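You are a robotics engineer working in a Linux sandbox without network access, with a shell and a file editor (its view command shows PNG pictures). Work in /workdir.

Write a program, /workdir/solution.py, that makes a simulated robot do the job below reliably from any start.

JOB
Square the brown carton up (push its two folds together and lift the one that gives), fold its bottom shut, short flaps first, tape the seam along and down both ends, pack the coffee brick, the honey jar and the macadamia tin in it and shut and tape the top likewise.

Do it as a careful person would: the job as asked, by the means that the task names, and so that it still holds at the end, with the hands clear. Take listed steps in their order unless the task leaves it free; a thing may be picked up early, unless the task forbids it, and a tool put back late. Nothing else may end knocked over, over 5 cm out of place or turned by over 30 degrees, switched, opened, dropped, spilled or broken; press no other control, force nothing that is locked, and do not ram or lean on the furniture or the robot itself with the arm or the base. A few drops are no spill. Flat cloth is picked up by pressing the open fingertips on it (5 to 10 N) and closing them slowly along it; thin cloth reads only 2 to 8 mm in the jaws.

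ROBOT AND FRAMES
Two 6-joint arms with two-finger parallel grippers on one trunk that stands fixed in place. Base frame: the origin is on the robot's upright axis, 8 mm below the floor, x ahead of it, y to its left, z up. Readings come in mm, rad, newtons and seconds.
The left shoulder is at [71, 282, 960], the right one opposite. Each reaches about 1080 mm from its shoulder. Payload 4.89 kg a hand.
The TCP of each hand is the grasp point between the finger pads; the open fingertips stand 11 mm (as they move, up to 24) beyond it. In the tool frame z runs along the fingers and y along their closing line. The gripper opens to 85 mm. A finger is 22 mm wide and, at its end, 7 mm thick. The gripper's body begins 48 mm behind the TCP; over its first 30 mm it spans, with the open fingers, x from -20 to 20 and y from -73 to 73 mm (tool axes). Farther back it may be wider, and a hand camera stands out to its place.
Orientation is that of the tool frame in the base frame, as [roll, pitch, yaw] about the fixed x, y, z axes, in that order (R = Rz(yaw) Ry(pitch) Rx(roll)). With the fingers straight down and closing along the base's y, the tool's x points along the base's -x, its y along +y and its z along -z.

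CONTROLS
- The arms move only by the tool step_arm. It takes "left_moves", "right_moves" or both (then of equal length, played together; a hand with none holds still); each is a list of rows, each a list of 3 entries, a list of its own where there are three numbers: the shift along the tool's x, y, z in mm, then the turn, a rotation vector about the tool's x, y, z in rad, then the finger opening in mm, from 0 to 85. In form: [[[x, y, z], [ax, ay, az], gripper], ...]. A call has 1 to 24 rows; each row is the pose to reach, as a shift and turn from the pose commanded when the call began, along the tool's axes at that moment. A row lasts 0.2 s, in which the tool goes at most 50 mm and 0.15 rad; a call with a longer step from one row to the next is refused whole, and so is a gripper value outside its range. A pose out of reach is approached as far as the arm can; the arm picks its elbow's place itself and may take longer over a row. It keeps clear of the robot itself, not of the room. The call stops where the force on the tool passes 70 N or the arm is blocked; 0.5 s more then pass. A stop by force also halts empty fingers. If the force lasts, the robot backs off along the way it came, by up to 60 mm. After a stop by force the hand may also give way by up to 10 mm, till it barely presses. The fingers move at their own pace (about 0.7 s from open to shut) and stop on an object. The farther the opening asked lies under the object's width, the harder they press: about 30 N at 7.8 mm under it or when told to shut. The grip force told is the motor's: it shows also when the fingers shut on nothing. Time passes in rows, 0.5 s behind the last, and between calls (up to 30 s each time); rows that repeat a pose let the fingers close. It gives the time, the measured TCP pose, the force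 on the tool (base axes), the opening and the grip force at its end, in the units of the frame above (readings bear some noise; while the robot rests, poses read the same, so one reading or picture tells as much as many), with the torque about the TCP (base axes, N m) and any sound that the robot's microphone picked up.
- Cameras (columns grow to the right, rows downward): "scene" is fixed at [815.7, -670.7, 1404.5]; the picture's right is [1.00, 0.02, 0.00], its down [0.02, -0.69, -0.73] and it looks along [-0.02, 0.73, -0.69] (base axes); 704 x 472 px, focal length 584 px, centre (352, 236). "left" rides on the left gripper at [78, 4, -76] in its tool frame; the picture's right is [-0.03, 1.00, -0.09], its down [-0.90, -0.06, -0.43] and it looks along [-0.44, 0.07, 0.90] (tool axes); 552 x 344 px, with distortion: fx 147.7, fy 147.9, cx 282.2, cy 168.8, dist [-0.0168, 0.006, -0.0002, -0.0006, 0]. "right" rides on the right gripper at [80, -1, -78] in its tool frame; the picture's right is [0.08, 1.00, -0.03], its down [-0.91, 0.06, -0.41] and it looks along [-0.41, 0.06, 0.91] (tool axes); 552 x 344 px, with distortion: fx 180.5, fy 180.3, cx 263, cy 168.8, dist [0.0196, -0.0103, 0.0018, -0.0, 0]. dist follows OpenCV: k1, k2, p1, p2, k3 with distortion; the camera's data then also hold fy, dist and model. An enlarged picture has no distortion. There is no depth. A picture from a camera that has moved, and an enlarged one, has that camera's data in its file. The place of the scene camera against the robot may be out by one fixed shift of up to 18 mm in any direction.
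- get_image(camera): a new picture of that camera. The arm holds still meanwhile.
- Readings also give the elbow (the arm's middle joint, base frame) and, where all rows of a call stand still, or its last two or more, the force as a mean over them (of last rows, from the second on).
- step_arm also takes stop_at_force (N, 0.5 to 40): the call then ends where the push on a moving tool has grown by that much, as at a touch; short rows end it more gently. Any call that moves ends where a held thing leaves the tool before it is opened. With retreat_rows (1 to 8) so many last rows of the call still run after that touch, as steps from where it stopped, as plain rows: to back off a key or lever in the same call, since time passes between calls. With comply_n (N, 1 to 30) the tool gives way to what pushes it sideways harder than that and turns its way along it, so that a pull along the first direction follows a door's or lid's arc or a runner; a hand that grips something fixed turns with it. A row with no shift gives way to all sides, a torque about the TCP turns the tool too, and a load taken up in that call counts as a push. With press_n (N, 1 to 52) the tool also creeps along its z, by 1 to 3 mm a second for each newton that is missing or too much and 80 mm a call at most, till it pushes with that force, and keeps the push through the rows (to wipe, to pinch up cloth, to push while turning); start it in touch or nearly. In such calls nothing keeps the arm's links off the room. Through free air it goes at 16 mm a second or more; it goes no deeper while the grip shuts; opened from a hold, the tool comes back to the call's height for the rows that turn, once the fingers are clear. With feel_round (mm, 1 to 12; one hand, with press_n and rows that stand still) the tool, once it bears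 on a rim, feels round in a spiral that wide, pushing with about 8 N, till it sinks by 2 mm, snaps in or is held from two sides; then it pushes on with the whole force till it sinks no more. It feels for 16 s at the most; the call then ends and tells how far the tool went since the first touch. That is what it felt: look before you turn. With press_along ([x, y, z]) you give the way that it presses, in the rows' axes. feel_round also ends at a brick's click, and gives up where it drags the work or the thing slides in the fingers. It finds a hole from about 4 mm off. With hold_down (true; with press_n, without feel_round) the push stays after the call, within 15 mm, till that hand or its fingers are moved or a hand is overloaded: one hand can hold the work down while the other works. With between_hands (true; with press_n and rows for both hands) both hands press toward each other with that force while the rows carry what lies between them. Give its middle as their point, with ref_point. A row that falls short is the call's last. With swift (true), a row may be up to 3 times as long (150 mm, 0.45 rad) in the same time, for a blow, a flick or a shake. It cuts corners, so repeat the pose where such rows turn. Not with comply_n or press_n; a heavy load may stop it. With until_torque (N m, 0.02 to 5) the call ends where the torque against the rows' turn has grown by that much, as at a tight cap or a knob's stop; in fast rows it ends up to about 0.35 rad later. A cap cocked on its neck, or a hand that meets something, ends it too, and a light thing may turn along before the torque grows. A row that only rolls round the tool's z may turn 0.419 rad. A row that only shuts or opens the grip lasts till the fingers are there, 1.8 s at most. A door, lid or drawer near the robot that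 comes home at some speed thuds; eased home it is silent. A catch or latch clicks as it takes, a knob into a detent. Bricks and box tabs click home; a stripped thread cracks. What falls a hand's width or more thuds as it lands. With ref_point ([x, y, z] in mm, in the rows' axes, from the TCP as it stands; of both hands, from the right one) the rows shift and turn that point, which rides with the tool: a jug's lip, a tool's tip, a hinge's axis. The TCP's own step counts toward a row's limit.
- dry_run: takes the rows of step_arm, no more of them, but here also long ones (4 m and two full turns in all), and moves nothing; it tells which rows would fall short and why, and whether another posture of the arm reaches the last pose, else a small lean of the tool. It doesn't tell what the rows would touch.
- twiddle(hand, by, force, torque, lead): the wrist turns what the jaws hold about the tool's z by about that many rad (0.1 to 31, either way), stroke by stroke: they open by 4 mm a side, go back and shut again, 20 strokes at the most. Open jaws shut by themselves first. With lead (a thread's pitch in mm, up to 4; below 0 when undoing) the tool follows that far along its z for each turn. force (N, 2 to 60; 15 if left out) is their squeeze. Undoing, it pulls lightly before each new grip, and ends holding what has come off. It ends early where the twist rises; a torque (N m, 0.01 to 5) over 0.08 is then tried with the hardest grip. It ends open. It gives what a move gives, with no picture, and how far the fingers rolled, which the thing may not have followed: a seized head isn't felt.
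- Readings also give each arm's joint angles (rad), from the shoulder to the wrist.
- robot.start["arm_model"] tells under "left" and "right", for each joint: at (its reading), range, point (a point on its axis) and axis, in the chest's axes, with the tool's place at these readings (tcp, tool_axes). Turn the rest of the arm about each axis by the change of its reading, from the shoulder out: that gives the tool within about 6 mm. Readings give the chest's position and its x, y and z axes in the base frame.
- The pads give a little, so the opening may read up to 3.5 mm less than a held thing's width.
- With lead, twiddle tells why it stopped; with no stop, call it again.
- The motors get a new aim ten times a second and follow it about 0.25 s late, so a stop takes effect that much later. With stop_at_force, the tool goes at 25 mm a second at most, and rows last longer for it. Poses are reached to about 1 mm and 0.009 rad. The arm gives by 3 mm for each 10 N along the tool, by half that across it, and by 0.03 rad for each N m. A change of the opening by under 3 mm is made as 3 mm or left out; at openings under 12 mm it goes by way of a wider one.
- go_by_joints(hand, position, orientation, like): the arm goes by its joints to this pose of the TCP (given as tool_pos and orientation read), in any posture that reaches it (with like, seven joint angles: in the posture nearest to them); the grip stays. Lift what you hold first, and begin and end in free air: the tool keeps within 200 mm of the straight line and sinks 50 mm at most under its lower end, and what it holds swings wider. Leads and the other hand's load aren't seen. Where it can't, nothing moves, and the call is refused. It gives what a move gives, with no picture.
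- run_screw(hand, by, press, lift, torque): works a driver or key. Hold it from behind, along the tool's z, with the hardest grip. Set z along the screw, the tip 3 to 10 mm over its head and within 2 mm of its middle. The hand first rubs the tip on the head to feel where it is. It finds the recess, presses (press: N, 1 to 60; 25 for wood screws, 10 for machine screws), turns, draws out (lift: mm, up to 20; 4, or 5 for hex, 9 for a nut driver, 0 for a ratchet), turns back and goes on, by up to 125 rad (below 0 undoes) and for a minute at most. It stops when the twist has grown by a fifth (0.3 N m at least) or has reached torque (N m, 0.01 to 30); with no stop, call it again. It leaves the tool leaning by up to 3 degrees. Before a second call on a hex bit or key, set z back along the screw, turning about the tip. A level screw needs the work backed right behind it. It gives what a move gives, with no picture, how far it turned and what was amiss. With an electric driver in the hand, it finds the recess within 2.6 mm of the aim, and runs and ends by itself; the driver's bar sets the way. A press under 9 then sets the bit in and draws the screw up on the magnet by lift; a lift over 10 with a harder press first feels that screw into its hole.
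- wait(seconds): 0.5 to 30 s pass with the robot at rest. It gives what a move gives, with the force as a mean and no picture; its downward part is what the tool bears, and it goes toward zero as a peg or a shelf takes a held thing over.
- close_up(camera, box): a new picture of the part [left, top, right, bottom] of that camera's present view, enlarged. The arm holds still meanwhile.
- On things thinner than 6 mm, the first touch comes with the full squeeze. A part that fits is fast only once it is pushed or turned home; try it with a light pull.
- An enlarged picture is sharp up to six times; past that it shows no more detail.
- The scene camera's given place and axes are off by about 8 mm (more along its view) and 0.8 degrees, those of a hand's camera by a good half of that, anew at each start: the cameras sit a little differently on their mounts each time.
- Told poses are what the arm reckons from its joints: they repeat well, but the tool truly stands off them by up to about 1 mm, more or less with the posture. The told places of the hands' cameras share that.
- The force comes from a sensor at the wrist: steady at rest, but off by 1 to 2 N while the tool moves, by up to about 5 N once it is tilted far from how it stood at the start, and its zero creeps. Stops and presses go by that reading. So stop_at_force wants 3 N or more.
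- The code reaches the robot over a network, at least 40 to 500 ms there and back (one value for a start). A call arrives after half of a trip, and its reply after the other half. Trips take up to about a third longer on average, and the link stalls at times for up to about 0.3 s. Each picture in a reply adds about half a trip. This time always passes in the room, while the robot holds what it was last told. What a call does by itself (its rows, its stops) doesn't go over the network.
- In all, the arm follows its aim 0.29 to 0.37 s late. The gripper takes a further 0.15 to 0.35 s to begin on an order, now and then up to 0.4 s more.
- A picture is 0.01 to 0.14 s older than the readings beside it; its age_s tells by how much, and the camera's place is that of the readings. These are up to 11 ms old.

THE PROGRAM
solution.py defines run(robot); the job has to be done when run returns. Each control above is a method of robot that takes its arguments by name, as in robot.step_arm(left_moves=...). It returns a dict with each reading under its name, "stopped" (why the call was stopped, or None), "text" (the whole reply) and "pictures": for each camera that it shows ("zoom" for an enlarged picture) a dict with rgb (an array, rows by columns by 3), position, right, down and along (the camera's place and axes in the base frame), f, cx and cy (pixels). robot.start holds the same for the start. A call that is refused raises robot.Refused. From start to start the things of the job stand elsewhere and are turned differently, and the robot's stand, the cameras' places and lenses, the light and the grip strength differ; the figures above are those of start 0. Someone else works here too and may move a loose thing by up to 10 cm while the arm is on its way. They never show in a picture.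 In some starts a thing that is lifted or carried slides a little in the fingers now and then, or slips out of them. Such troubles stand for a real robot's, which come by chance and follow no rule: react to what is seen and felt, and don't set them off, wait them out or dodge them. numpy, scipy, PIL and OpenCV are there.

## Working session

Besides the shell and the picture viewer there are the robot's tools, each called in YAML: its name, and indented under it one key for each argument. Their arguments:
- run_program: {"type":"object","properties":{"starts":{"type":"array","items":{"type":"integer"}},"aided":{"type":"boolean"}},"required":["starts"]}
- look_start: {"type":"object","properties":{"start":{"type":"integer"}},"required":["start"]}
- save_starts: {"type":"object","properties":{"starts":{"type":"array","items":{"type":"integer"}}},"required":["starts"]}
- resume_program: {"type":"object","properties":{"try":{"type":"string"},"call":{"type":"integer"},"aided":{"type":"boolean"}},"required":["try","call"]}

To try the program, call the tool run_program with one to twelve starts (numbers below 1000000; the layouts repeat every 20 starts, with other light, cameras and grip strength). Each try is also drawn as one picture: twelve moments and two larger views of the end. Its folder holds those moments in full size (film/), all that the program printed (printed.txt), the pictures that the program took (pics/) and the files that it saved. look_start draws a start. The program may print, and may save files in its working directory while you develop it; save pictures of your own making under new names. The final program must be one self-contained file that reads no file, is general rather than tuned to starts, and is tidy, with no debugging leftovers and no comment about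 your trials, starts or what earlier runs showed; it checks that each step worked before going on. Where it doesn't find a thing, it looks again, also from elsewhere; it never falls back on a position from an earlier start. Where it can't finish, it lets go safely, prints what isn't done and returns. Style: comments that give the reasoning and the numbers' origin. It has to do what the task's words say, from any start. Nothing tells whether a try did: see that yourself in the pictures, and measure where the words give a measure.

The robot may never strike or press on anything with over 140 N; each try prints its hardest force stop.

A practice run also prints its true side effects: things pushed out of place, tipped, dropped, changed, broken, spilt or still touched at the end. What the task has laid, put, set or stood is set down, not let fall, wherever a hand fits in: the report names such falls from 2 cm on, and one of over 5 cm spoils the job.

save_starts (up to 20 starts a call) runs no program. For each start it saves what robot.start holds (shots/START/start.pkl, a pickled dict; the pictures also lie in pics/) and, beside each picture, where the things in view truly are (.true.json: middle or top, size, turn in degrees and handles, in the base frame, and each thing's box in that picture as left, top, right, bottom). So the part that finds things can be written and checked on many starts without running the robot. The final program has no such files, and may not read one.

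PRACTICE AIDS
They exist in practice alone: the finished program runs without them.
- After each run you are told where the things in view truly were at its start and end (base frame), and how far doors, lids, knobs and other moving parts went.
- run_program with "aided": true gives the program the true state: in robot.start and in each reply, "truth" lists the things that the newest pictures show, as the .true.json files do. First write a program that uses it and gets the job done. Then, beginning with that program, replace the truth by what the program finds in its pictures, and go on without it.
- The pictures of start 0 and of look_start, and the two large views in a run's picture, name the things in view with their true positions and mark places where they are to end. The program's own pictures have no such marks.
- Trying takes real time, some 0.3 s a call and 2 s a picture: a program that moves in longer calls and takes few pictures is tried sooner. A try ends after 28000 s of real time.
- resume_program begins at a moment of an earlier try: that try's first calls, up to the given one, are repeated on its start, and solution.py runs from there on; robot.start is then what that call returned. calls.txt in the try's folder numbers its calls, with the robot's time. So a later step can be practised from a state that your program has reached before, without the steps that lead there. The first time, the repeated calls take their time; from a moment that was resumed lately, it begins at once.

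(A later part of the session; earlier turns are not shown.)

```bash
cd /workdir && cat dev/lib.py && ls dev runs | head -100
```

```text
import numpy as np, cv2, json, pickle, os
from scipy.spatial.transform import Rotation as Rot
np.set_printoptions(precision=1, suppress=True, linewidth=160)
X,Y,Z=np.eye(3)
def V(*a): return np.array(a,float)
def unit(v): v=np.asarray(v,float); return v/np.linalg.norm(v)
def rot(axis,deg): return Rot.from_rotvec(unit(axis)*np.radians(deg)).as_matrix()
def rv(R): return Rot.from_matrix(R).as_rotvec()
def frame(z,y):
    z=unit(z); y=unit(np.asarray(y,float)-z*np.dot(y,z)); return np.column_stack([np.cross(y,z),y,z])
DOWN=frame(-Z,Y)
class Kin:
    def __init__(s,m,chest):
        i=[0,1,3,4,5,6]
        s.q0=np.array(m['at'])[i]; s.lim=np.array(m['range'])[i]
        s.pt=np.array(m['point'])[i]+chest; s.ax=np.array([unit(a) for a in np.array(m['axis'])[i]])
        s.tcp=np.array(m['tcp'])+chest; s.R=Rot.from_matrix(np.array(m['tool_axes']).T).as_matrix()
    def fk(s,q):
        R=np.eye(3); t=np.zeros(3); P=[];A=[]
        Rs=Rot.from_rotvec(s.ax*(q-s.q0)[:,None]).as_matrix()
        for k in range(6):
            P.append(R@s.pt[k]+t); A.append(R@s.ax[k])
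            t=t+R@(s.pt[k]-Rs[k]@s.pt[k]); R=R@Rs[k]
        return R@s.tcp+t,R@s.R,np.array(P),np.array(A)
    def ik(s,p,R,q,n=60):
        q=np.array(q,float)
        for _ in range(n):
            p1,R1,P,A=s.fk(q)
            e=np.r_[(p-p1)/300,rv(R@R1.T)]
            if np.linalg.norm(e)<1e-4: break
            J=np.vstack([np.cross(A,p1-P).T/300,A.T])
            d=J.T@np.linalg.solve(J@J.T+1e-4*np.eye(6),e)
            q=np.clip(q+d*min(1,0.3/np.abs(d).max()),s.lim[:,0],s.lim[:,1])
        return q,np.linalg.norm(e)*300
class Bot:
    def __init__(s,robot):
        s.r=robot; s.last=robot.start; s.cmd={}; s.g={}; s.n=0; s.T={}
        for h in('left','right'): s.sync(h); s.g[h]=min(85,max(0,s.last[h+'_grip_width']))
        s.note(robot.start); s.verbose=True; s.loose=True; s.watch=['brown carton']
    def note(s,r):
        s.last={**s.last,**r}
        for t in r.get('truth',[]) or []: s.T[t['name'].replace('brown carton ','')]=t
    def pose(s,h): return V(*s.last[h+'_tool_pos']),Rot.from_euler('xyz',s.last[h+'_orientation']).as_matrix()
    def force(s,h): return V(*s.last[h+'_wrist_force'])
    def sync(s,h): s.cmd[h]=s.pose(h)
    def call(s,name,**k):
        r=getattr(s.r,name)(**k); s.n+=1; s.note(r); return r
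    def dense(s,h,way,step,turn):
        p,R=s.cmd[h]; g=s.g[h]; out=[]
        for w in way:
            p1=p if w[0] is None else np.asarray(w[0],float); R1=R if len(w)<2 or w[1] is None else w[1]; g1=g if len(w)<3 or w[2] is None else w[2]
            out.append((p,R,p1,R1,g1,max(1,int(np.ceil(max(np.linalg.norm(p1-p)/step,np.linalg.norm(rv(R.T@R1))/turn)-1e-6)))))
            p,R,g=p1,R1,g1
        return out
    def go(s,left=None,right=None,step=40,turn=0.12,tag='',**opt):
        ways={h:s.dense(h,w,step,turn) for h,w in(('left',left),('right',right)) if w}
        m=max(len(w) for w in ways.values()); rows={h:[] for h in ways}
        for i in range(m):
            n=max(w[i][5] for w in ways.values() if i<len(w))
            for h,w in ways.items():
                if i>=len(w): rows[h]+=[rows[h][-1]]*n; continue
                p,R,p1,R1,g,_=w[i]; d=rv(R.T@R1)
                rows[h]+=[(p+(p1-p)*k/n,R@Rot.from_rotvec(d*k/n).as_matrix(),g) for k in range(1,n+1)]
        N=len(next(iter(rows.values())))
        for a in range(0,N,24):
            k=dict(opt)
            for h in rows:
                p,R=s.cmd[h]
                k[h+'_moves']=[[(R.T@(p1-p)).tolist(),rv(R.T@R1).tolist(),float(g)] for p1,R1,g in rows[h][a:a+24]]
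            r=s.call('step_arm',**k)
            for h in rows:
                p1,R1,g=rows[h][a:a+24][-1]; s.cmd[h]=(p1,R1); s.g[h]=g
            if s.verbose: s.show(tag,rows)
            if 'out of reach' in r['text']: raise RuntimeError(r['text'][-400:])
            if r['stopped'] or 'press_n' in opt:
                for h in rows: s.sync(h)
                if r['stopped'] and 'held thing left' in r['stopped'] and s.loose:
                    print('  (held thing left; go on)'); rest={h:[w for w in rows[h][a:]] for h in rows}
                    h0=max(rest,key=lambda h:np.linalg.norm(rest[h][-1][0]-rest[h][0][0])); i=int(np.argmin([np.linalg.norm(w[0]-s.cmd[h0][0]) for w in rest[h0][:24]]))
                    return s.go(step=step*1.5,turn=turn*1.2,**{h:rest[h][i:] for h in rest},**opt)
                if r['stopped'] and 'stop_at_force' not in opt: raise RuntimeError(r['stopped'])
                if r['stopped']: return r
        return r
    def show(s,tag,hands):
        r=s.last; o=f"[{s.n}] t={r['time_s']} {tag}"
        for h in hands:
            p,R=s.pose(h); o+=f" |{h[0].upper()} p={p} e={p-s.cmd[h][0]} a={np.linalg.norm(rv(R.T@s.cmd[h][1])):.3f} F={s.force(h)} g={r[h+'_grip_width']}/{r[h+'_gripper_force']}"
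        if r['stopped']: o+=' STOP '+str(r['stopped'])[:110]
        known=('time_s','left_','right_','chest','left joints','right joints','stops so far','stopped in')
        ex=[l for l in r['text'].split('\n') if l.strip() and not l.startswith(known) and not l.startswith('truth')]
        if ex: o+=' TXT '+' / '.join(ex)[:400]
        print(o)
    def pic(s,cam): r=s.call('get_image',camera=cam); print(f'[{s.n}] pic',cam); return r['pictures'][cam]
    def zoom(s,cam,box): r=s.call('close_up',camera=cam,box=[int(b) for b in box]); print(f'[{s.n}] zoom',cam,box); return r['pictures']['zoom']
    def angles(s):
        print('   truth:',' '.join(sorted(f"{''.join(w[0] for w in t['name'].split()[2:4]).upper()}={t['now']:.1f}" if 'wall' in t['name'] else f"{''.join(w[0] for w in t['name'].split()[2:4])}={t['now']:.0f}" for t in s.last.get('truth',[]) if 'now' in t)),
              ' '.join(f"{t['name'].split()[-1]}@{[int(x) for x in t['centre']]}/{t['yaw']:.0f}/{t['tilt']}" for t in s.last.get('truth',[]) if t['name'] in s.watch))
    def mount(s,h,pic):
        p,R=s.pose(h); return R.T@(pic['position']-p), R.T@np.column_stack([pic['right'],pic['down'],pic['along']])
def project(pic,P):
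    d=np.atleast_2d(P)-pic['position']; c=np.column_stack([d@pic['right'],d@pic['down'],d@pic['along']])
    x,y=c[:,0]/c[:,2],c[:,1]/c[:,2]
    if pic.get('dist') is not None:
        k1,k2,p1,p2,k3=pic['dist']; r2=x*x+y*y; f=1+k1*r2+k2*r2**2+k3*r2**3
        x,y=x*f+2*p1*x*y+p2*(r2+2*x*x),y*f+p1*(r2+2*y*y)+2*p2*x*y
    return np.column_stack([pic['cx']+pic['f']*x,pic['cy']+pic.get('fy',pic['f'])*y])
def ray(pic,uv):
    uv=np.atleast_2d(np.asarray(uv,float)); K=np.array([[pic['f'],0,pic['cx']],[0,pic.get('fy',pic['f']),pic['cy']],[0,0,1]])
    xy=cv2.undistortPoints(uv[:,None,:],K,np.array(pic['dist']) if pic.get('dist') is not None else None)[:,0]
    return xy[:,:1]*np.array(pic['right'])+xy[:,1:]*np.array(pic['down'])+np.array(pic['along'])
def on_z(pic,uv,z):
    d=ray(pic,uv); c=np.array(pic['position']); return c+d*((z-c[2])/d[:,2:])
def load(path):
    from PIL import Image
    p={k:(np.array(v) if isinstance(v,list) else v) for k,v in json.load(open(path+'.json')).items()}
    p['rgb']=np.array(Image.open(path+'.png').convert('RGB')); return p
def ortho(pic,o,ex,ey,xr,yr,res=1.0):
    xs=np.arange(xr[0],xr[1],res); ys=np.arange(yr[1],yr[0],-res)
    P=o+xs[None,:,None]*ex+ys[:,None,None]*ey
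    uv=project(pic,P.reshape(-1,3)).reshape(len(ys),len(xs),2).astype(np.float32)-0.5
    return cv2.remap(pic['rgb'],uv[...,0],uv[...,1],cv2.INTER_LINEAR)
import sys
def quiet(): sys.stdout=open('log.txt','w',buffering=1)
def kins(start): return {h:Kin(start['arm_model'][h],V(0,0,960)) for h in('left','right')}
def joints(b,h): return np.array(b.last[h+'_joint angles'])[[0,1,3,4,5,6]]
def look(b,K,h,pic0,mount,target,d,dirn,half,zmin=830):
    mp,mR=mount; best=None; q0=joints(b,h)
    for roll in range(-180,180,20):
        C=frame(dirn,X if abs(unit(dirn)[0])<0.9 else -Z); C=rot(dirn,roll)@C; R=C@mR.T; p=target-d*unit(dirn)-R@mp
        if p[2]<zmin: continue
        q,e=K.ik(p,R,q0)
        if e<0.5 and q[2]>0.25 and 0.4<q[4]<2.7:
            c=np.abs(q-q0).sum()+abs(q[5])
            if best is None or c<best[0]: best=(c,p,R)
    if best is None: print('no view'); return
    b.sync(h); b.go(**{h:[(best[1],best[2])]})
    k=pic0['f']*half/d
    return b.zoom(h,[pic0['cx']-k*1.6,pic0['cy']-k,pic0['cx']+k*1.6,pic0['cy']+k])

NOM=V(0,0.3,1.4,1.7,1.571,0)
def solve(K,p,R,seed=None):
    best=None
    for s in ([seed] if seed is not None else [NOM+V(0,0,0,a,0,c) for a in(0,1.2) for c in(0,2,-2)]):
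        q,e=K.ik(p,R,s,100)
        if e<0.3 and (best is None or abs(q[5])<abs(best[5])-0.01): best=q
    return best
def travel(b,K,h,p,R,g=None,seed=None,**k):
    K=K[h]; seed=np.radians(aik(h,p,R)[0])
    q0=joints(b,h); q1=solve(K,p,R,seed)
    if q1 is None: raise RuntimeError('no ik %s'%p)
    p0,R0=b.cmd[h]; n=int(np.abs(q1-q0).max()/0.1)+2; way=[]; f0=K.fk(q0)[0]
    for t in np.linspace(0,1,n)[1:]:
        a,Ra,_,_=K.fk(q0+(q1-q0)*t); way.append((p0+(p-p0)*t,Ra,g))
    way[-1]=(p,R,g); print('travel',h,np.degrees(q1))
    return b.go(**{h:way},**k)

MIR=np.diag([1.,-1,1])
def aik(h,p,R):
    "closed-form joints (deg) for one pose, elbow up, wrist unflipped; also stretch (wrist-1 distance / 817) and joint points"
    p=np.asarray(p,float)
    if h=='left': p=MIR@p; R=MIR@R@MIR
    z=R[:,2]; W=p-242*z-V(60,-420,960); rho=np.hypot(W[0],W[1])
    q1=np.arctan2(W[1],W[0])-np.arcsin(min(1,134/rho)); r=V(np.cos(q1),np.sin(q1),0); l=np.cross(Z,r)
    a=unit(np.cross(z,l)); W1=W-100*a; x,y=W1@r,W1[2]; d=np.hypot(x,y)
    q3=np.arccos(np.clip((d*d-425**2-392**2)/(2*425*392),-1,1)); q2=np.arctan2(x,y)-np.arctan2(392*np.sin(q3),425+392*np.cos(q3))
    q4=(q2+q3+np.pi/2-np.arctan2(a@r,a[2])+1.2)%(2*np.pi)-1.2; q5=np.arccos(np.clip(z@l,-1,1)); q6=np.arctan2(a@R[:,1],-a@R[:,0])
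    return np.degrees([q1,q2,q3,q4,q5,q6]),d/817
def sq(h,c,u,phi,beta=65,half=108):
    s=1 if h=='left' else -1; v=np.cross(Z,u); d=rot(-u,phi)@v; b=np.radians(beta)
    z=np.cos(b)*s*u+np.sin(b)*d; x=-np.sin(b)*s*u+np.cos(b)*d; R=np.column_stack([x,np.cross(z,x),z])
    return c-s*half*u-R@V(-11,0,19),R,60
def flaps(b):
    o={t['name'].replace('brown carton ',''):t['now'] for t in b.last.get('truth',[]) if 'now' in t}
    w=[o[k] for k in('left wall','right wall') if k in o]
    c=[t for t in b.last.get('truth',[]) if t['name']=='brown carton']
    return f"th={w[0] if w else None} "+' '.join(e[0]+':'+','.join(f"{s[0]}{o[s+' '+e+' flap']:.0f}" for s in('left','right','front','back') if s+' '+e+' flap' in o) for e in('bottom','top'))+(f" c={c[0]['centre']} {c[0]['yaw']}/{c[0]['tilt']}" if c else '')
def tip(g): return float(np.interp(g,[0,30,45,60,75,85],[24,23.7,22,19,15,11.2]))
def push(c,n,half,zc,t,r=55,up=0,lean=15,g=60):
    "fingers on the outside of the flap whose inward normal is n"
    z=np.sin(np.radians(lean))*n-np.cos(np.radians(lean))*Z; x=unit(-n-z*(-n@z)); R=np.column_stack([x,np.cross(z,x),z])
    t=np.radians(t); p=c-half*n+zc*Z+r*(np.sin(t)*n+np.cos(t)*Z)+2*(-np.cos(t)*n+np.sin(t)*Z)
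    return p+up*Z-R@V(-11,0,tip(g)),R,g
both=lambda f:dict(left=f('left'),right=f('right'))
H=rot(Y,-45)@rot(Z,180)@DOWN; GRIP=V(-52,-20,0); ROLLER=V(141.5,-50.5,0)
def gun(roller,d,psi):
    "TCP pose with the roller's centre there, travelling along d, handle tilted forward by psi"
    G=np.column_stack([-Z,-d,np.cross(-Z,-d)]); G=rot(np.cross(Z,d),psi)@G
    return roller+G@(GRIP-ROLLER),G@H,0
def poke(c,n,half,zc,t,r=55,up=0,lean=20,fwd=35):
    z=np.sin(np.radians(lean))*n-np.cos(np.radians(lean))*Z; x=unit(-n-z*(-n@z)); R=np.column_stack([x,np.cross(z,x),z])
    R=rot(n,fwd if np.cross(n,-Z)[0]>0 else -fwd)@R
    t=np.radians(t); p=c-half*n+zc*Z+r*(np.sin(t)*n+np.cos(t)*Z)+2*(-np.cos(t)*n+np.sin(t)*Z)
    return p+up*Z-R@V(-11,-7*np.sign(R[2,1]),24),R,0
def pinch(c,u,n,zc,t,g=0,back=0,fwd=45,ax=-60,r=55):
    "TCP on the long flap with inward normal n, fingers in the flap's plane"
    z=np.sin(np.radians(fwd))*u-np.cos(np.radians(fwd))*Z; R=frame(z,np.cross(Z,u)); T=rot(np.cross(Z,n),t)
    return c-77*n+zc*Z+T@(ax*u+r*Z-back*z),T@R,g
def straddle(c,u,zc,t,ax=-35,r=60,dz=0,lean=45):
    R=rot(np.cross(u,Z),lean)@np.column_stack([u,np.cross(Z,u),Z])@DOWN; t=np.radians(t); g=min(85,2*(77-r*np.sin(t)+2*np.cos(t)))
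    return c+ax*u+(zc+r*np.cos(t)+2*np.sin(t)+dz)*Z-R@V(11,0,tip(g)),R,g
def sidehold(c,u,z,ax=45,off=8,lean=45,yaw=0):
    v=np.cross(Z,u); R=rot(Z,yaw)@rot(u,-lean)@np.column_stack([v,np.cross(-Z,v),-Z])
    return c+ax*u+off*v+z*Z-R@V(11,0,19),R,60
def gunf(roller,d,psi,F):
    "commanded pose that leaves the roller at its true place under the force F"
    p,R,_=gun(roller,d,psi); r=unit(roller-p); w=F+V(0,0,-1.6)
    return gun(roller-0.5*F-1.3*(w-r*(r@w)),d,psi)
def rep(b,s):
    ex=[l for l in b.last['text'].split('\n') if l.strip() and not l.startswith(('time_s','left','right','chest','stops so far','stopped in','truth'))]
    print(b.n,s,flaps(b),'FL',b.force('left'),'FR',b.force('right'),ex or '')
dev:
__pycache__
geo.py
last.sh
lay.py
lib.py
mont.py
t1.py
t2.py

runs:
002_start1
003_start5
004_start16
005_start16
006_start13
007_start11
008_start11
009_start11
010_start11
011_start11
012_start11
013_start11
014_start11
015_start11
016_start11
017_start11
018_start11
019_start11
020_start11
021_start11
022_start11
023_start11
024_start11
025_start11
026_start11
027_start11
028_start11
029_start11
030_start11
031_start11
032_start11
033_start0
033_start1
033_start2
033_start3
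033_start4
033_start5
033_start6
033_start7
034_start11
035_start11
```

```bash
cd /workdir && cat dev/geo.py dev/t2.py dev/lay.py dev/last.sh dev/mont.py
```

```text
import sys; sys.path.insert(0,'/workdir/dev')
from lib import *
def caps(h,p,R):
    m=MIR if h=='left' else np.eye(3); cam=p+R@V(80,0,-80)
    q,s=aik(h,p,R); q=np.radians(q); p=m@p; z=m@R[:,2]; S=V(60,-420,960)
    r=V(np.cos(q[0]),np.sin(q[0]),0); l=np.cross(Z,r); a=unit(np.cross(z,l)); W=p-242*z; W1=W-100*a
    E=S+425*(np.sin(q[1])*r+np.cos(q[1])*Z)
    C=[('upper',S+138*l,E+138*l,60),('elbow',E-50*l,E+190*l,60),('fore',E+7*l,W1-127*l,45),('w1',W1-160*l,W1,42),('w2',W1-25*a,W,42),('w3',W-25*z,p-110*z,42),('grip',p-110*z,p-55*z,45)]
    return [(n,m@a,m@b,r) for n,a,b,r in C]+[('cam',cam,cam-25*R[:,2],26)]
def seg(a,b,n=12): return a+np.linspace(0,1,n)[:,None]*(b-a)
def gap(A,B):
    return min((np.linalg.norm(seg(a,b)[:,None]-seg(c,d)[None],axis=2).min()-r-s,n+'-'+m) for n,a,b,r in A for m,c,d,s in B)
def table(A,zt,edge=630):
    return min([(P[2]-r-zt,n) for n,a,b,r in A for P in seg(a,b) if P[0]>edge-r]+[(999,'')])
def guncaps(p,R):
    G=R@H.T; f=lambda x,y:p+G@(V(x,y,0)-GRIP)
    return [('handle',f(-140,-20),f(-20,-20),20),('roll',f(36,7),f(36,7),58),('nose',f(60,-20),f(130,-45),28)]
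def chk(name,zt,**P):
    o=f'{name:10s}'; C={}
    for h,(p,R,*_) in P.items():
        q,s=aik(h,p,R); C[h]=caps(h,p,R)+(guncaps(p,R) if h=='right' and name.startswith('g') else []); t=table(C[h],zt)
        o+=f" {h[0].upper()} s{s:.2f}{'!' if s>.985 else ' '} q5={q[4]:3.0f} q6={q[5]:4.0f} tb{t[0]:4.0f}{t[1]:5s}"
    if len(C)==2: g=gap(*C.values()); o+=f' gap {g[0]:.0f} {g[1]}'
    print(o)
from geo import *
def tool(cam,lean=0): return rot(Z,cam+180)@DOWN@rot(Y,-lean)
def at(p,R,g,x): return V(*p)-R@V(x,0,tip(g)),R,g
def turn(P,T,o=V(0,0,0)): return o+T@(P[0]-o),T@P[1],P[2]
def sqz(s,phi,h): P=turn(at((s*106,0,0),tool(90-90*s,22),60,-11),rot(X,90-phi)); return P[0]+h*Z,P[1],60
G=lambda a,h,psi:gun(V(a,0,h),-X,psi)
def pin(t,zc): return turn((V(-60,77,zc+55),tool(180,45),0),rot(X,t),V(0,77,zc))
P={'sq15':(sqz(-1,15,77),sqz(1,15,77)),'sq105':(sqz(-1,105,165),sqz(1,105,165)),'sq105lo':(sqz(-1,105,52),sqz(1,105,52)),
'A0':(at((-120,0,234),tool(180,40),85,-11),(V(75,-25,290),tool(-90),85)),'A1':(at((-67,0,176),tool(180,40),85,11),(V(0,-25,187),tool(-90),85)),
'B0':(pin(0,208),(V(0,-25,187),tool(-90),85)),'B1':(pin(55,178),(V(0,-25,187),tool(-90),85)),'B1lo':(pin(55,104),(V(0,-25,113),tool(-90),85)),
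'C0':(pin(55,178),at((5,-85,236),tool(-90,25),60,-11)),'C1':(pin(55,178),at((5,-40,180),tool(-90,25),60,11)),
'D0':(at((-70,35,235),tool(180,45),36,11),at((5,-40,180),tool(-90,25),60,11)),
'gs':(at((-70,0,180),tool(180,45),36,11),G(130,128,-48)),'gslo':(at((-70,0,106),tool(180,45),36,11),G(130,54,-48)),'gs2':(None,G(130,200,-15)),'gmid':(at((-70,0,180),tool(180,45),36,11),G(10,192,0)),
'gcorner':(None,G(-125,200,60)),'ge':(at((-20,0,180),tool(-135,20),70,11),G(-130,170,75)),'gelo':(at((-20,0,106),tool(-135,20),70,11),G(-130,54,75)),'gcut':(None,G(-150,128,30))}
if len(sys.argv)>1:
    cx,cy,a=map(float,sys.argv[1:]); T=rot(Z,a); c=V(cx,cy,740)
    for k,ps in P.items(): chk(k,740,**{h:(c+T@p[0],T@p[1]) for h,p in zip(('left','right'),ps) if p})
else:
  for cx in(770,790):
   for cy in(-70,-150,-230):
    for a in(-65,-75,-85):
        T=rot(Z,a); c=V(cx,cy,740); o=[];g=[];q5=[]
        for k,ps in P.items():
            W={h:(c+T@p[0],T@p[1]) for h,p in zip(('left','right'),ps) if p}
            o+=[(round(float(aik(h,*p)[1]),2),h[0]+k) for h,p in W.items()]; q5+=[(int(90-abs(aik(h,*p)[0][4]-90)),h[0]+k) for h,p in W.items()]
            if len(W)==2: x=gap(caps('left',*W['left']),caps('right',*W['right'])+(guncaps(*W['right']) if k[0]=='g' else [])); g.append((int(x[0]),k,x[1]))
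        print(cx,cy,a,sorted(o)[::-1][:3],sorted(g)[:2],min(q5))
  M=[]
  for s in range(40):
    st=pickle.load(open(f'/workdir/shots/{s}/start.pkl','rb'))
    for h in('left','right'):
        R=Rot.from_euler('xyz',st[h+'_orientation']).as_matrix(); p=st['pictures'][h]; M.append([*R.T@(V(*p['position'])-st[h+'_tool_pos']),*(R.T@p['along']*100),p['f'],*p['rgb'].shape[:2]])
  print(np.min(M,0),np.max(M,0))
import sys; sys.path.insert(0,'/workdir/dev')
from lib import *
import glob
def things(s):
    T={}
    for f in glob.glob(f'/workdir/shots/{s}/pics/*.true.json'):
        for t in json.load(open(f))['things']: T[t['name'].replace('brown carton ','')]=t
    return T
def carton(T):
    "fold A on the table (mid of the tube's length) and u"
    yaw=T['inside']['yaw']; u=rot(Z,yaw)@X; v=np.cross(Z,u)
    zt=T['honey jar']['foot_top_z'][0]
    c=V(*T['inside']['top']); c=c+45*v; c[2]=zt
    return c-105*u,u,zt
if __name__=='__main__':
    ims=[]
    for s in range(20):
        T=things(s); A,u,zt=carton(T); v=np.cross(Z,u)
        im=np.full((260,480,3),255,np.uint8)
        P=lambda p:(int((400-p[1])*0.42),int((1180-p[0])*0.42))
        poly=lambda pts,c:cv2.polylines(im,[np.array([P(p) for p in pts])],True,c,1,cv2.LINE_AA)
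        for y in(-400,-200,0,200): cv2.line(im,P((1180,y)),P((560,y)),(220,220,220))
        for x in(660,800,1000,1085): cv2.line(im,P((x,400)),P((x,-800)),(200,200,200))
        poly([A-126*v,A+360*u-126*v,A+360*u+126*v,A+126*v],(0,80,160)); poly([A-51*v,A+360*u-51*v,A+360*u+51*v,A+51*v],(0,80,160))
        for k,c in(('honey jar',(0,160,255)),('macadamia tin',(255,0,0))): cv2.circle(im,P(T[k]['centre']),11,c,1,cv2.LINE_AA)
        t=T['coffee brick']; R=rot(Z,t['yaw']); poly([V(*t['centre'])+R@V(a*50,b*25,0) for a,b in((1,1),(1,-1),(-1,-1),(-1,1))],(0,140,0))
        if 'red tape gun' in T:
            t=T['red tape gun']; R=rot(Z,t['yaw']); c=V(*t['centre']); poly([c+R@V(a,b,0) for a,b in((-153,-9),(-153,-31),(153,-60),(130,-25),(80,50),(0,55),(-20,-9))],(0,0,255))
        for h,y in((0,420),(1,-420)): cv2.circle(im,P((60,y)),int(926*.42),(230,200,200),1)
        cv2.putText(im,f"{s} yaw {T['inside']['yaw']:.0f}",(350,20),0,0.5,(0,0,0)); cv2.rectangle(im,(0,0),(479,259),(0,0,0))
        ims.append(im)
    cv2.imwrite('/workdir/view/a.png',np.vstack([np.hstack(ims[i:i+4]) for i in range(0,20,4)]))
cd /workdir; r=$(ls -d runs/* | tail -1); echo $r; cat $r/log.txt | cut -c1-${1:-170}; tail -1 $r/calls.txt
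import sys,glob
from PIL import Image, ImageDraw
# usage: mont.py run cols width n1 n2 ...   (no numbers: all)
run=glob.glob(f'/workdir/runs/{int(sys.argv[1]):03d}_*')[0]; cols=int(sys.argv[2]); w=int(sys.argv[3])
fs=sorted(glob.glob(run+'/pics/*.png'))
if len(sys.argv)>4:
    sel=[]
    for a in sys.argv[4:]:
        if a=='film': sel+=sorted(glob.glob(run+'/film/*.png'))
        elif '-' in a:
            lo,hi=map(int,a.split('-')); sel+=[f for f in fs if lo<=int(f.split('/')[-1].split('_')[0])<=hi]
        else: sel+=[f for f in fs if int(f.split('/')[-1].split('_')[0])==int(a)]
    fs=sel
else: fs=[f for f in fs if not f.split('/')[-1].startswith('000')]
h=int(w*472/704); W=Image.new('RGB',(cols*w,h*((len(fs)+cols-1)//cols)))
for i,f in enumerate(fs):
    im=Image.open(f).convert('RGB'); k=min(w/im.width,h/im.height); im=im.resize((int(im.width*k),int(im.height*k)),Image.LANCZOS)
    ImageDraw.Draw(im).text((3,3),f.split('/')[-1][:-4],fill=(255,255,0)); W.paste(im,((i%cols)*w,(i//cols)*h))
W.save('/workdir/view/a.png'); print(len(fs),W.size)
```

View /workdir/start0/pics/000_scene.png

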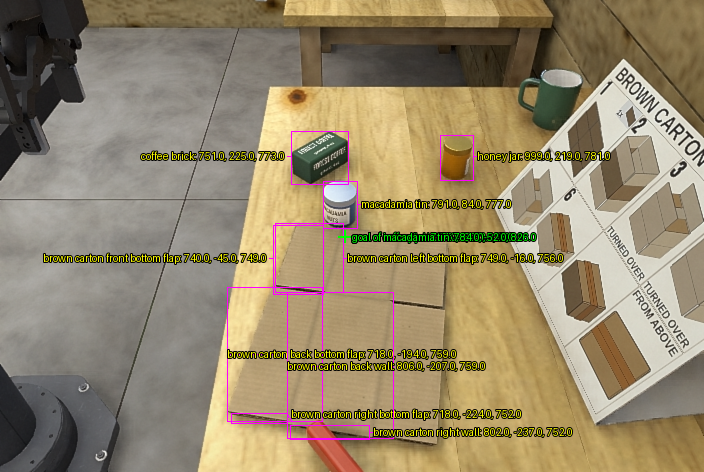

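```bash
cd /workdir && python3 dev/lay.py && for n in 008 010 016 017; do echo "=== $n"; cat runs/${n}_*/solution.py; done
```

```text
=== 008
import sys; sys.path.insert(0,'/workdir/dev')
from lib import *
def run(robot):
    quiet()
    b=Bot(robot); u=rot(Z,-87)@X; b.g={'left':60,'right':60}
    for k in range(8):
        b.go(right=[(b.cmd['right'][0]-4*u,None,60)],left=[(None,)]); b.angles()
        if b.force('right')@u<10: break
    for k in range(5):
        b.go(right=[(b.cmd['right'][0]+6*Z,None,60)],left=[(None,)]); b.angles()
    b.pic('scene'); b.angles()
=== 010
import sys; sys.path.insert(0,'/workdir/dev')
from lib import *
def run(robot):
    quiet()
    b=Bot(robot); u=rot(Z,-87)@X; v=np.cross(Z,u); b.g={'left':60,'right':60}; zt=732
    b.cmd['right']=(V(851,-339.2,783.3)+21*(-u)*0+V(0,10,0),b.cmd['right'][1])
    p0=V(853,-379.5,753)
    def at(t): 
        t=np.radians(t); return p0+150*(np.sin(t)-0.035)*Z-150*(1-np.cos(t))*u
    for t,k in ((20,15),(30,0),(45,0),(60,0),(57,0),(54,0),(50,0),(45,0),(35,0),(25,0),(15,0)):
        b.go(right=[(at(t)-u*k,None,60)],left=[(None,)],step=10,tag=str(t)); b.angles()
    b.call('wait',seconds=10); b.angles()
=== 016
import sys; sys.path.insert(0,'/workdir/dev')
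from lib import *
def run(robot):
    quiet()
    b=Bot(robot); u=rot(Z,-87)@X; v=np.cross(Z,u); b.g={'left':60,'right':60}; zt=732; b.verbose=False
    K=kins(pickle.load(open('/workdir/shots/11/start.pkl','rb')))
    Rc=np.column_stack([v,-u,Z]); RL=rot(Z,-90)@Rc@DOWN; RR=rot(Z,90)@Rc@DOWN
    A=V(838,-115,zt)-105*u
    def th(): return [t['now'] for t in b.last['truth'] if t['name'].endswith(('left wall','right wall'))][0]
    def cen(): return [t for t in b.last['truth'] if t['name']=='brown carton'][0]
    def rep(s): print(s,'th',th(),'FL',b.force('left'),'FR',b.force('right'),cen()['centre'],cen()['yaw'],cen()['tilt'])
    def right(A,t):
        t=np.radians(t); s=150 if t<np.pi/2 else 138
        return A+(210+s*np.cos(t)+3*np.sin(t)+11)*u+(138*np.sin(t)+3+19)*Z,RR,60
    def left(A,lean):
        R=rot(v,-lean)@RL; return A-2*u+(2+22*np.sin(np.radians(lean)))*Z+R@V(11,0,-19),R,60
    print(left(A,25)[1])
    for t,s,l in((65,15,8),(75,40,18),(90,75,27)):
        b.go(left=[left(A+s*u,l)],right=[right(A+s*u,t)],step=10); rep(t)
    A=A+75*u
    for t in(75,60,50,40,30,20):
        b.go(right=[right(A,t)],step=10); rep(t)
    RP=rot(u,35)@Rc@DOWN; print(RP)
    A=V(*cen()['centre'][:2],zt)-105*u
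    pin=A+115*u-113*v+RP@V(-11,0,-19)
    p,R=b.cmd['left']
    b.go(left=[(p-20*u+10*Z,),(p-40*u+180*Z,),(pin-60*v+200*Z,RP,60),(pin-50*v+8*Z,),(pin+8*Z,)])
    b.go(left=[(pin-10*Z,)],step=3,stop_at_force=6); b.go(left=[(b.cmd['left'][0]-6*Z,)]); rep('pin'); b.pic('scene'); b.pic('left')
    t0=20
    for top in(105,120,135,150):
        for t in list(range(t0+15,top,15))+[top]:
            b.go(right=[right(A,(t0+t)/2),right(A,t)],step=15); rep(t); t0=t
        for t in range(top-15,30,-15):
            b.go(right=[right(A,(t0+t)/2),right(A,t)],step=15); rep(t); t0=t
            if th()>t+6: break
    b.pic('scene')
=== 017
import sys; sys.path.insert(0,'/workdir/dev')
from lib import *
def run(robot):
    quiet()
    b=Bot(robot); b.g={'left':60,'right':60}; zt=732; b.verbose=False
    def rep(s): print(s,flaps(b),'FL',b.force('left'),'FR',b.force('right'))
    u=rot(Z,-81)@X; v=np.cross(Z,u); c=V(852,-163,zt+76)
    pl,Rl=b.cmd['left']; pr,Rr=b.cmd['right']
    b.go(left=[(pl+10*Z-10*v,),(pl+40*Z-90*v,),(pl+100*Z-130*v-100*u,)],right=[(pr+30*u+30*Z,)]); rep('clear')
    both=lambda f:dict(left=f('left'),right=f('right'))
    b.go(**both(lambda h:[sq(h,c+60*Z,u,30,65,170),sq(h,c,u,30,65,130)])); rep('beside')
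    for half in(114,110,108,106,104,103):
        b.go(**both(lambda h:[sq(h,c,u,30,65,half)]),step=5); rep(half)
    b.pic('scene')
    c1=V(780,-160,zt+170)
    b.go(**both(lambda h:[sq(h,c+40*Z,u,30,65,103)]),step=15); rep('lift')
    for k in range(1,7):
        t=k/6; b.go(**both(lambda h:[sq(h,(c+40*Z)*(1-t)+c1*t+25*np.sin(np.pi*t)*Z,rot(Z,-9*t)@u,30+90*t,65-20*t,103)]),step=20,turn=0.07); rep(t)
    b.pic('scene')
    for z in(140,132,128,126,124):
        b.go(**both(lambda h:[sq(h,V(780,-160,zt+z),-Y,120,45,103)]),step=10); rep(z)
    b.go(**both(lambda h:[sq(h,V(780,-160,zt+z),-Y,120,45,140)]),step=10); rep('free')
    b.go(**both(lambda h:[sq(h,V(700,-160,zt+z+30),-Y,60,60,220)])); rep('free')
    b.pic('scene'); b.pic('left'); b.pic('right')
```

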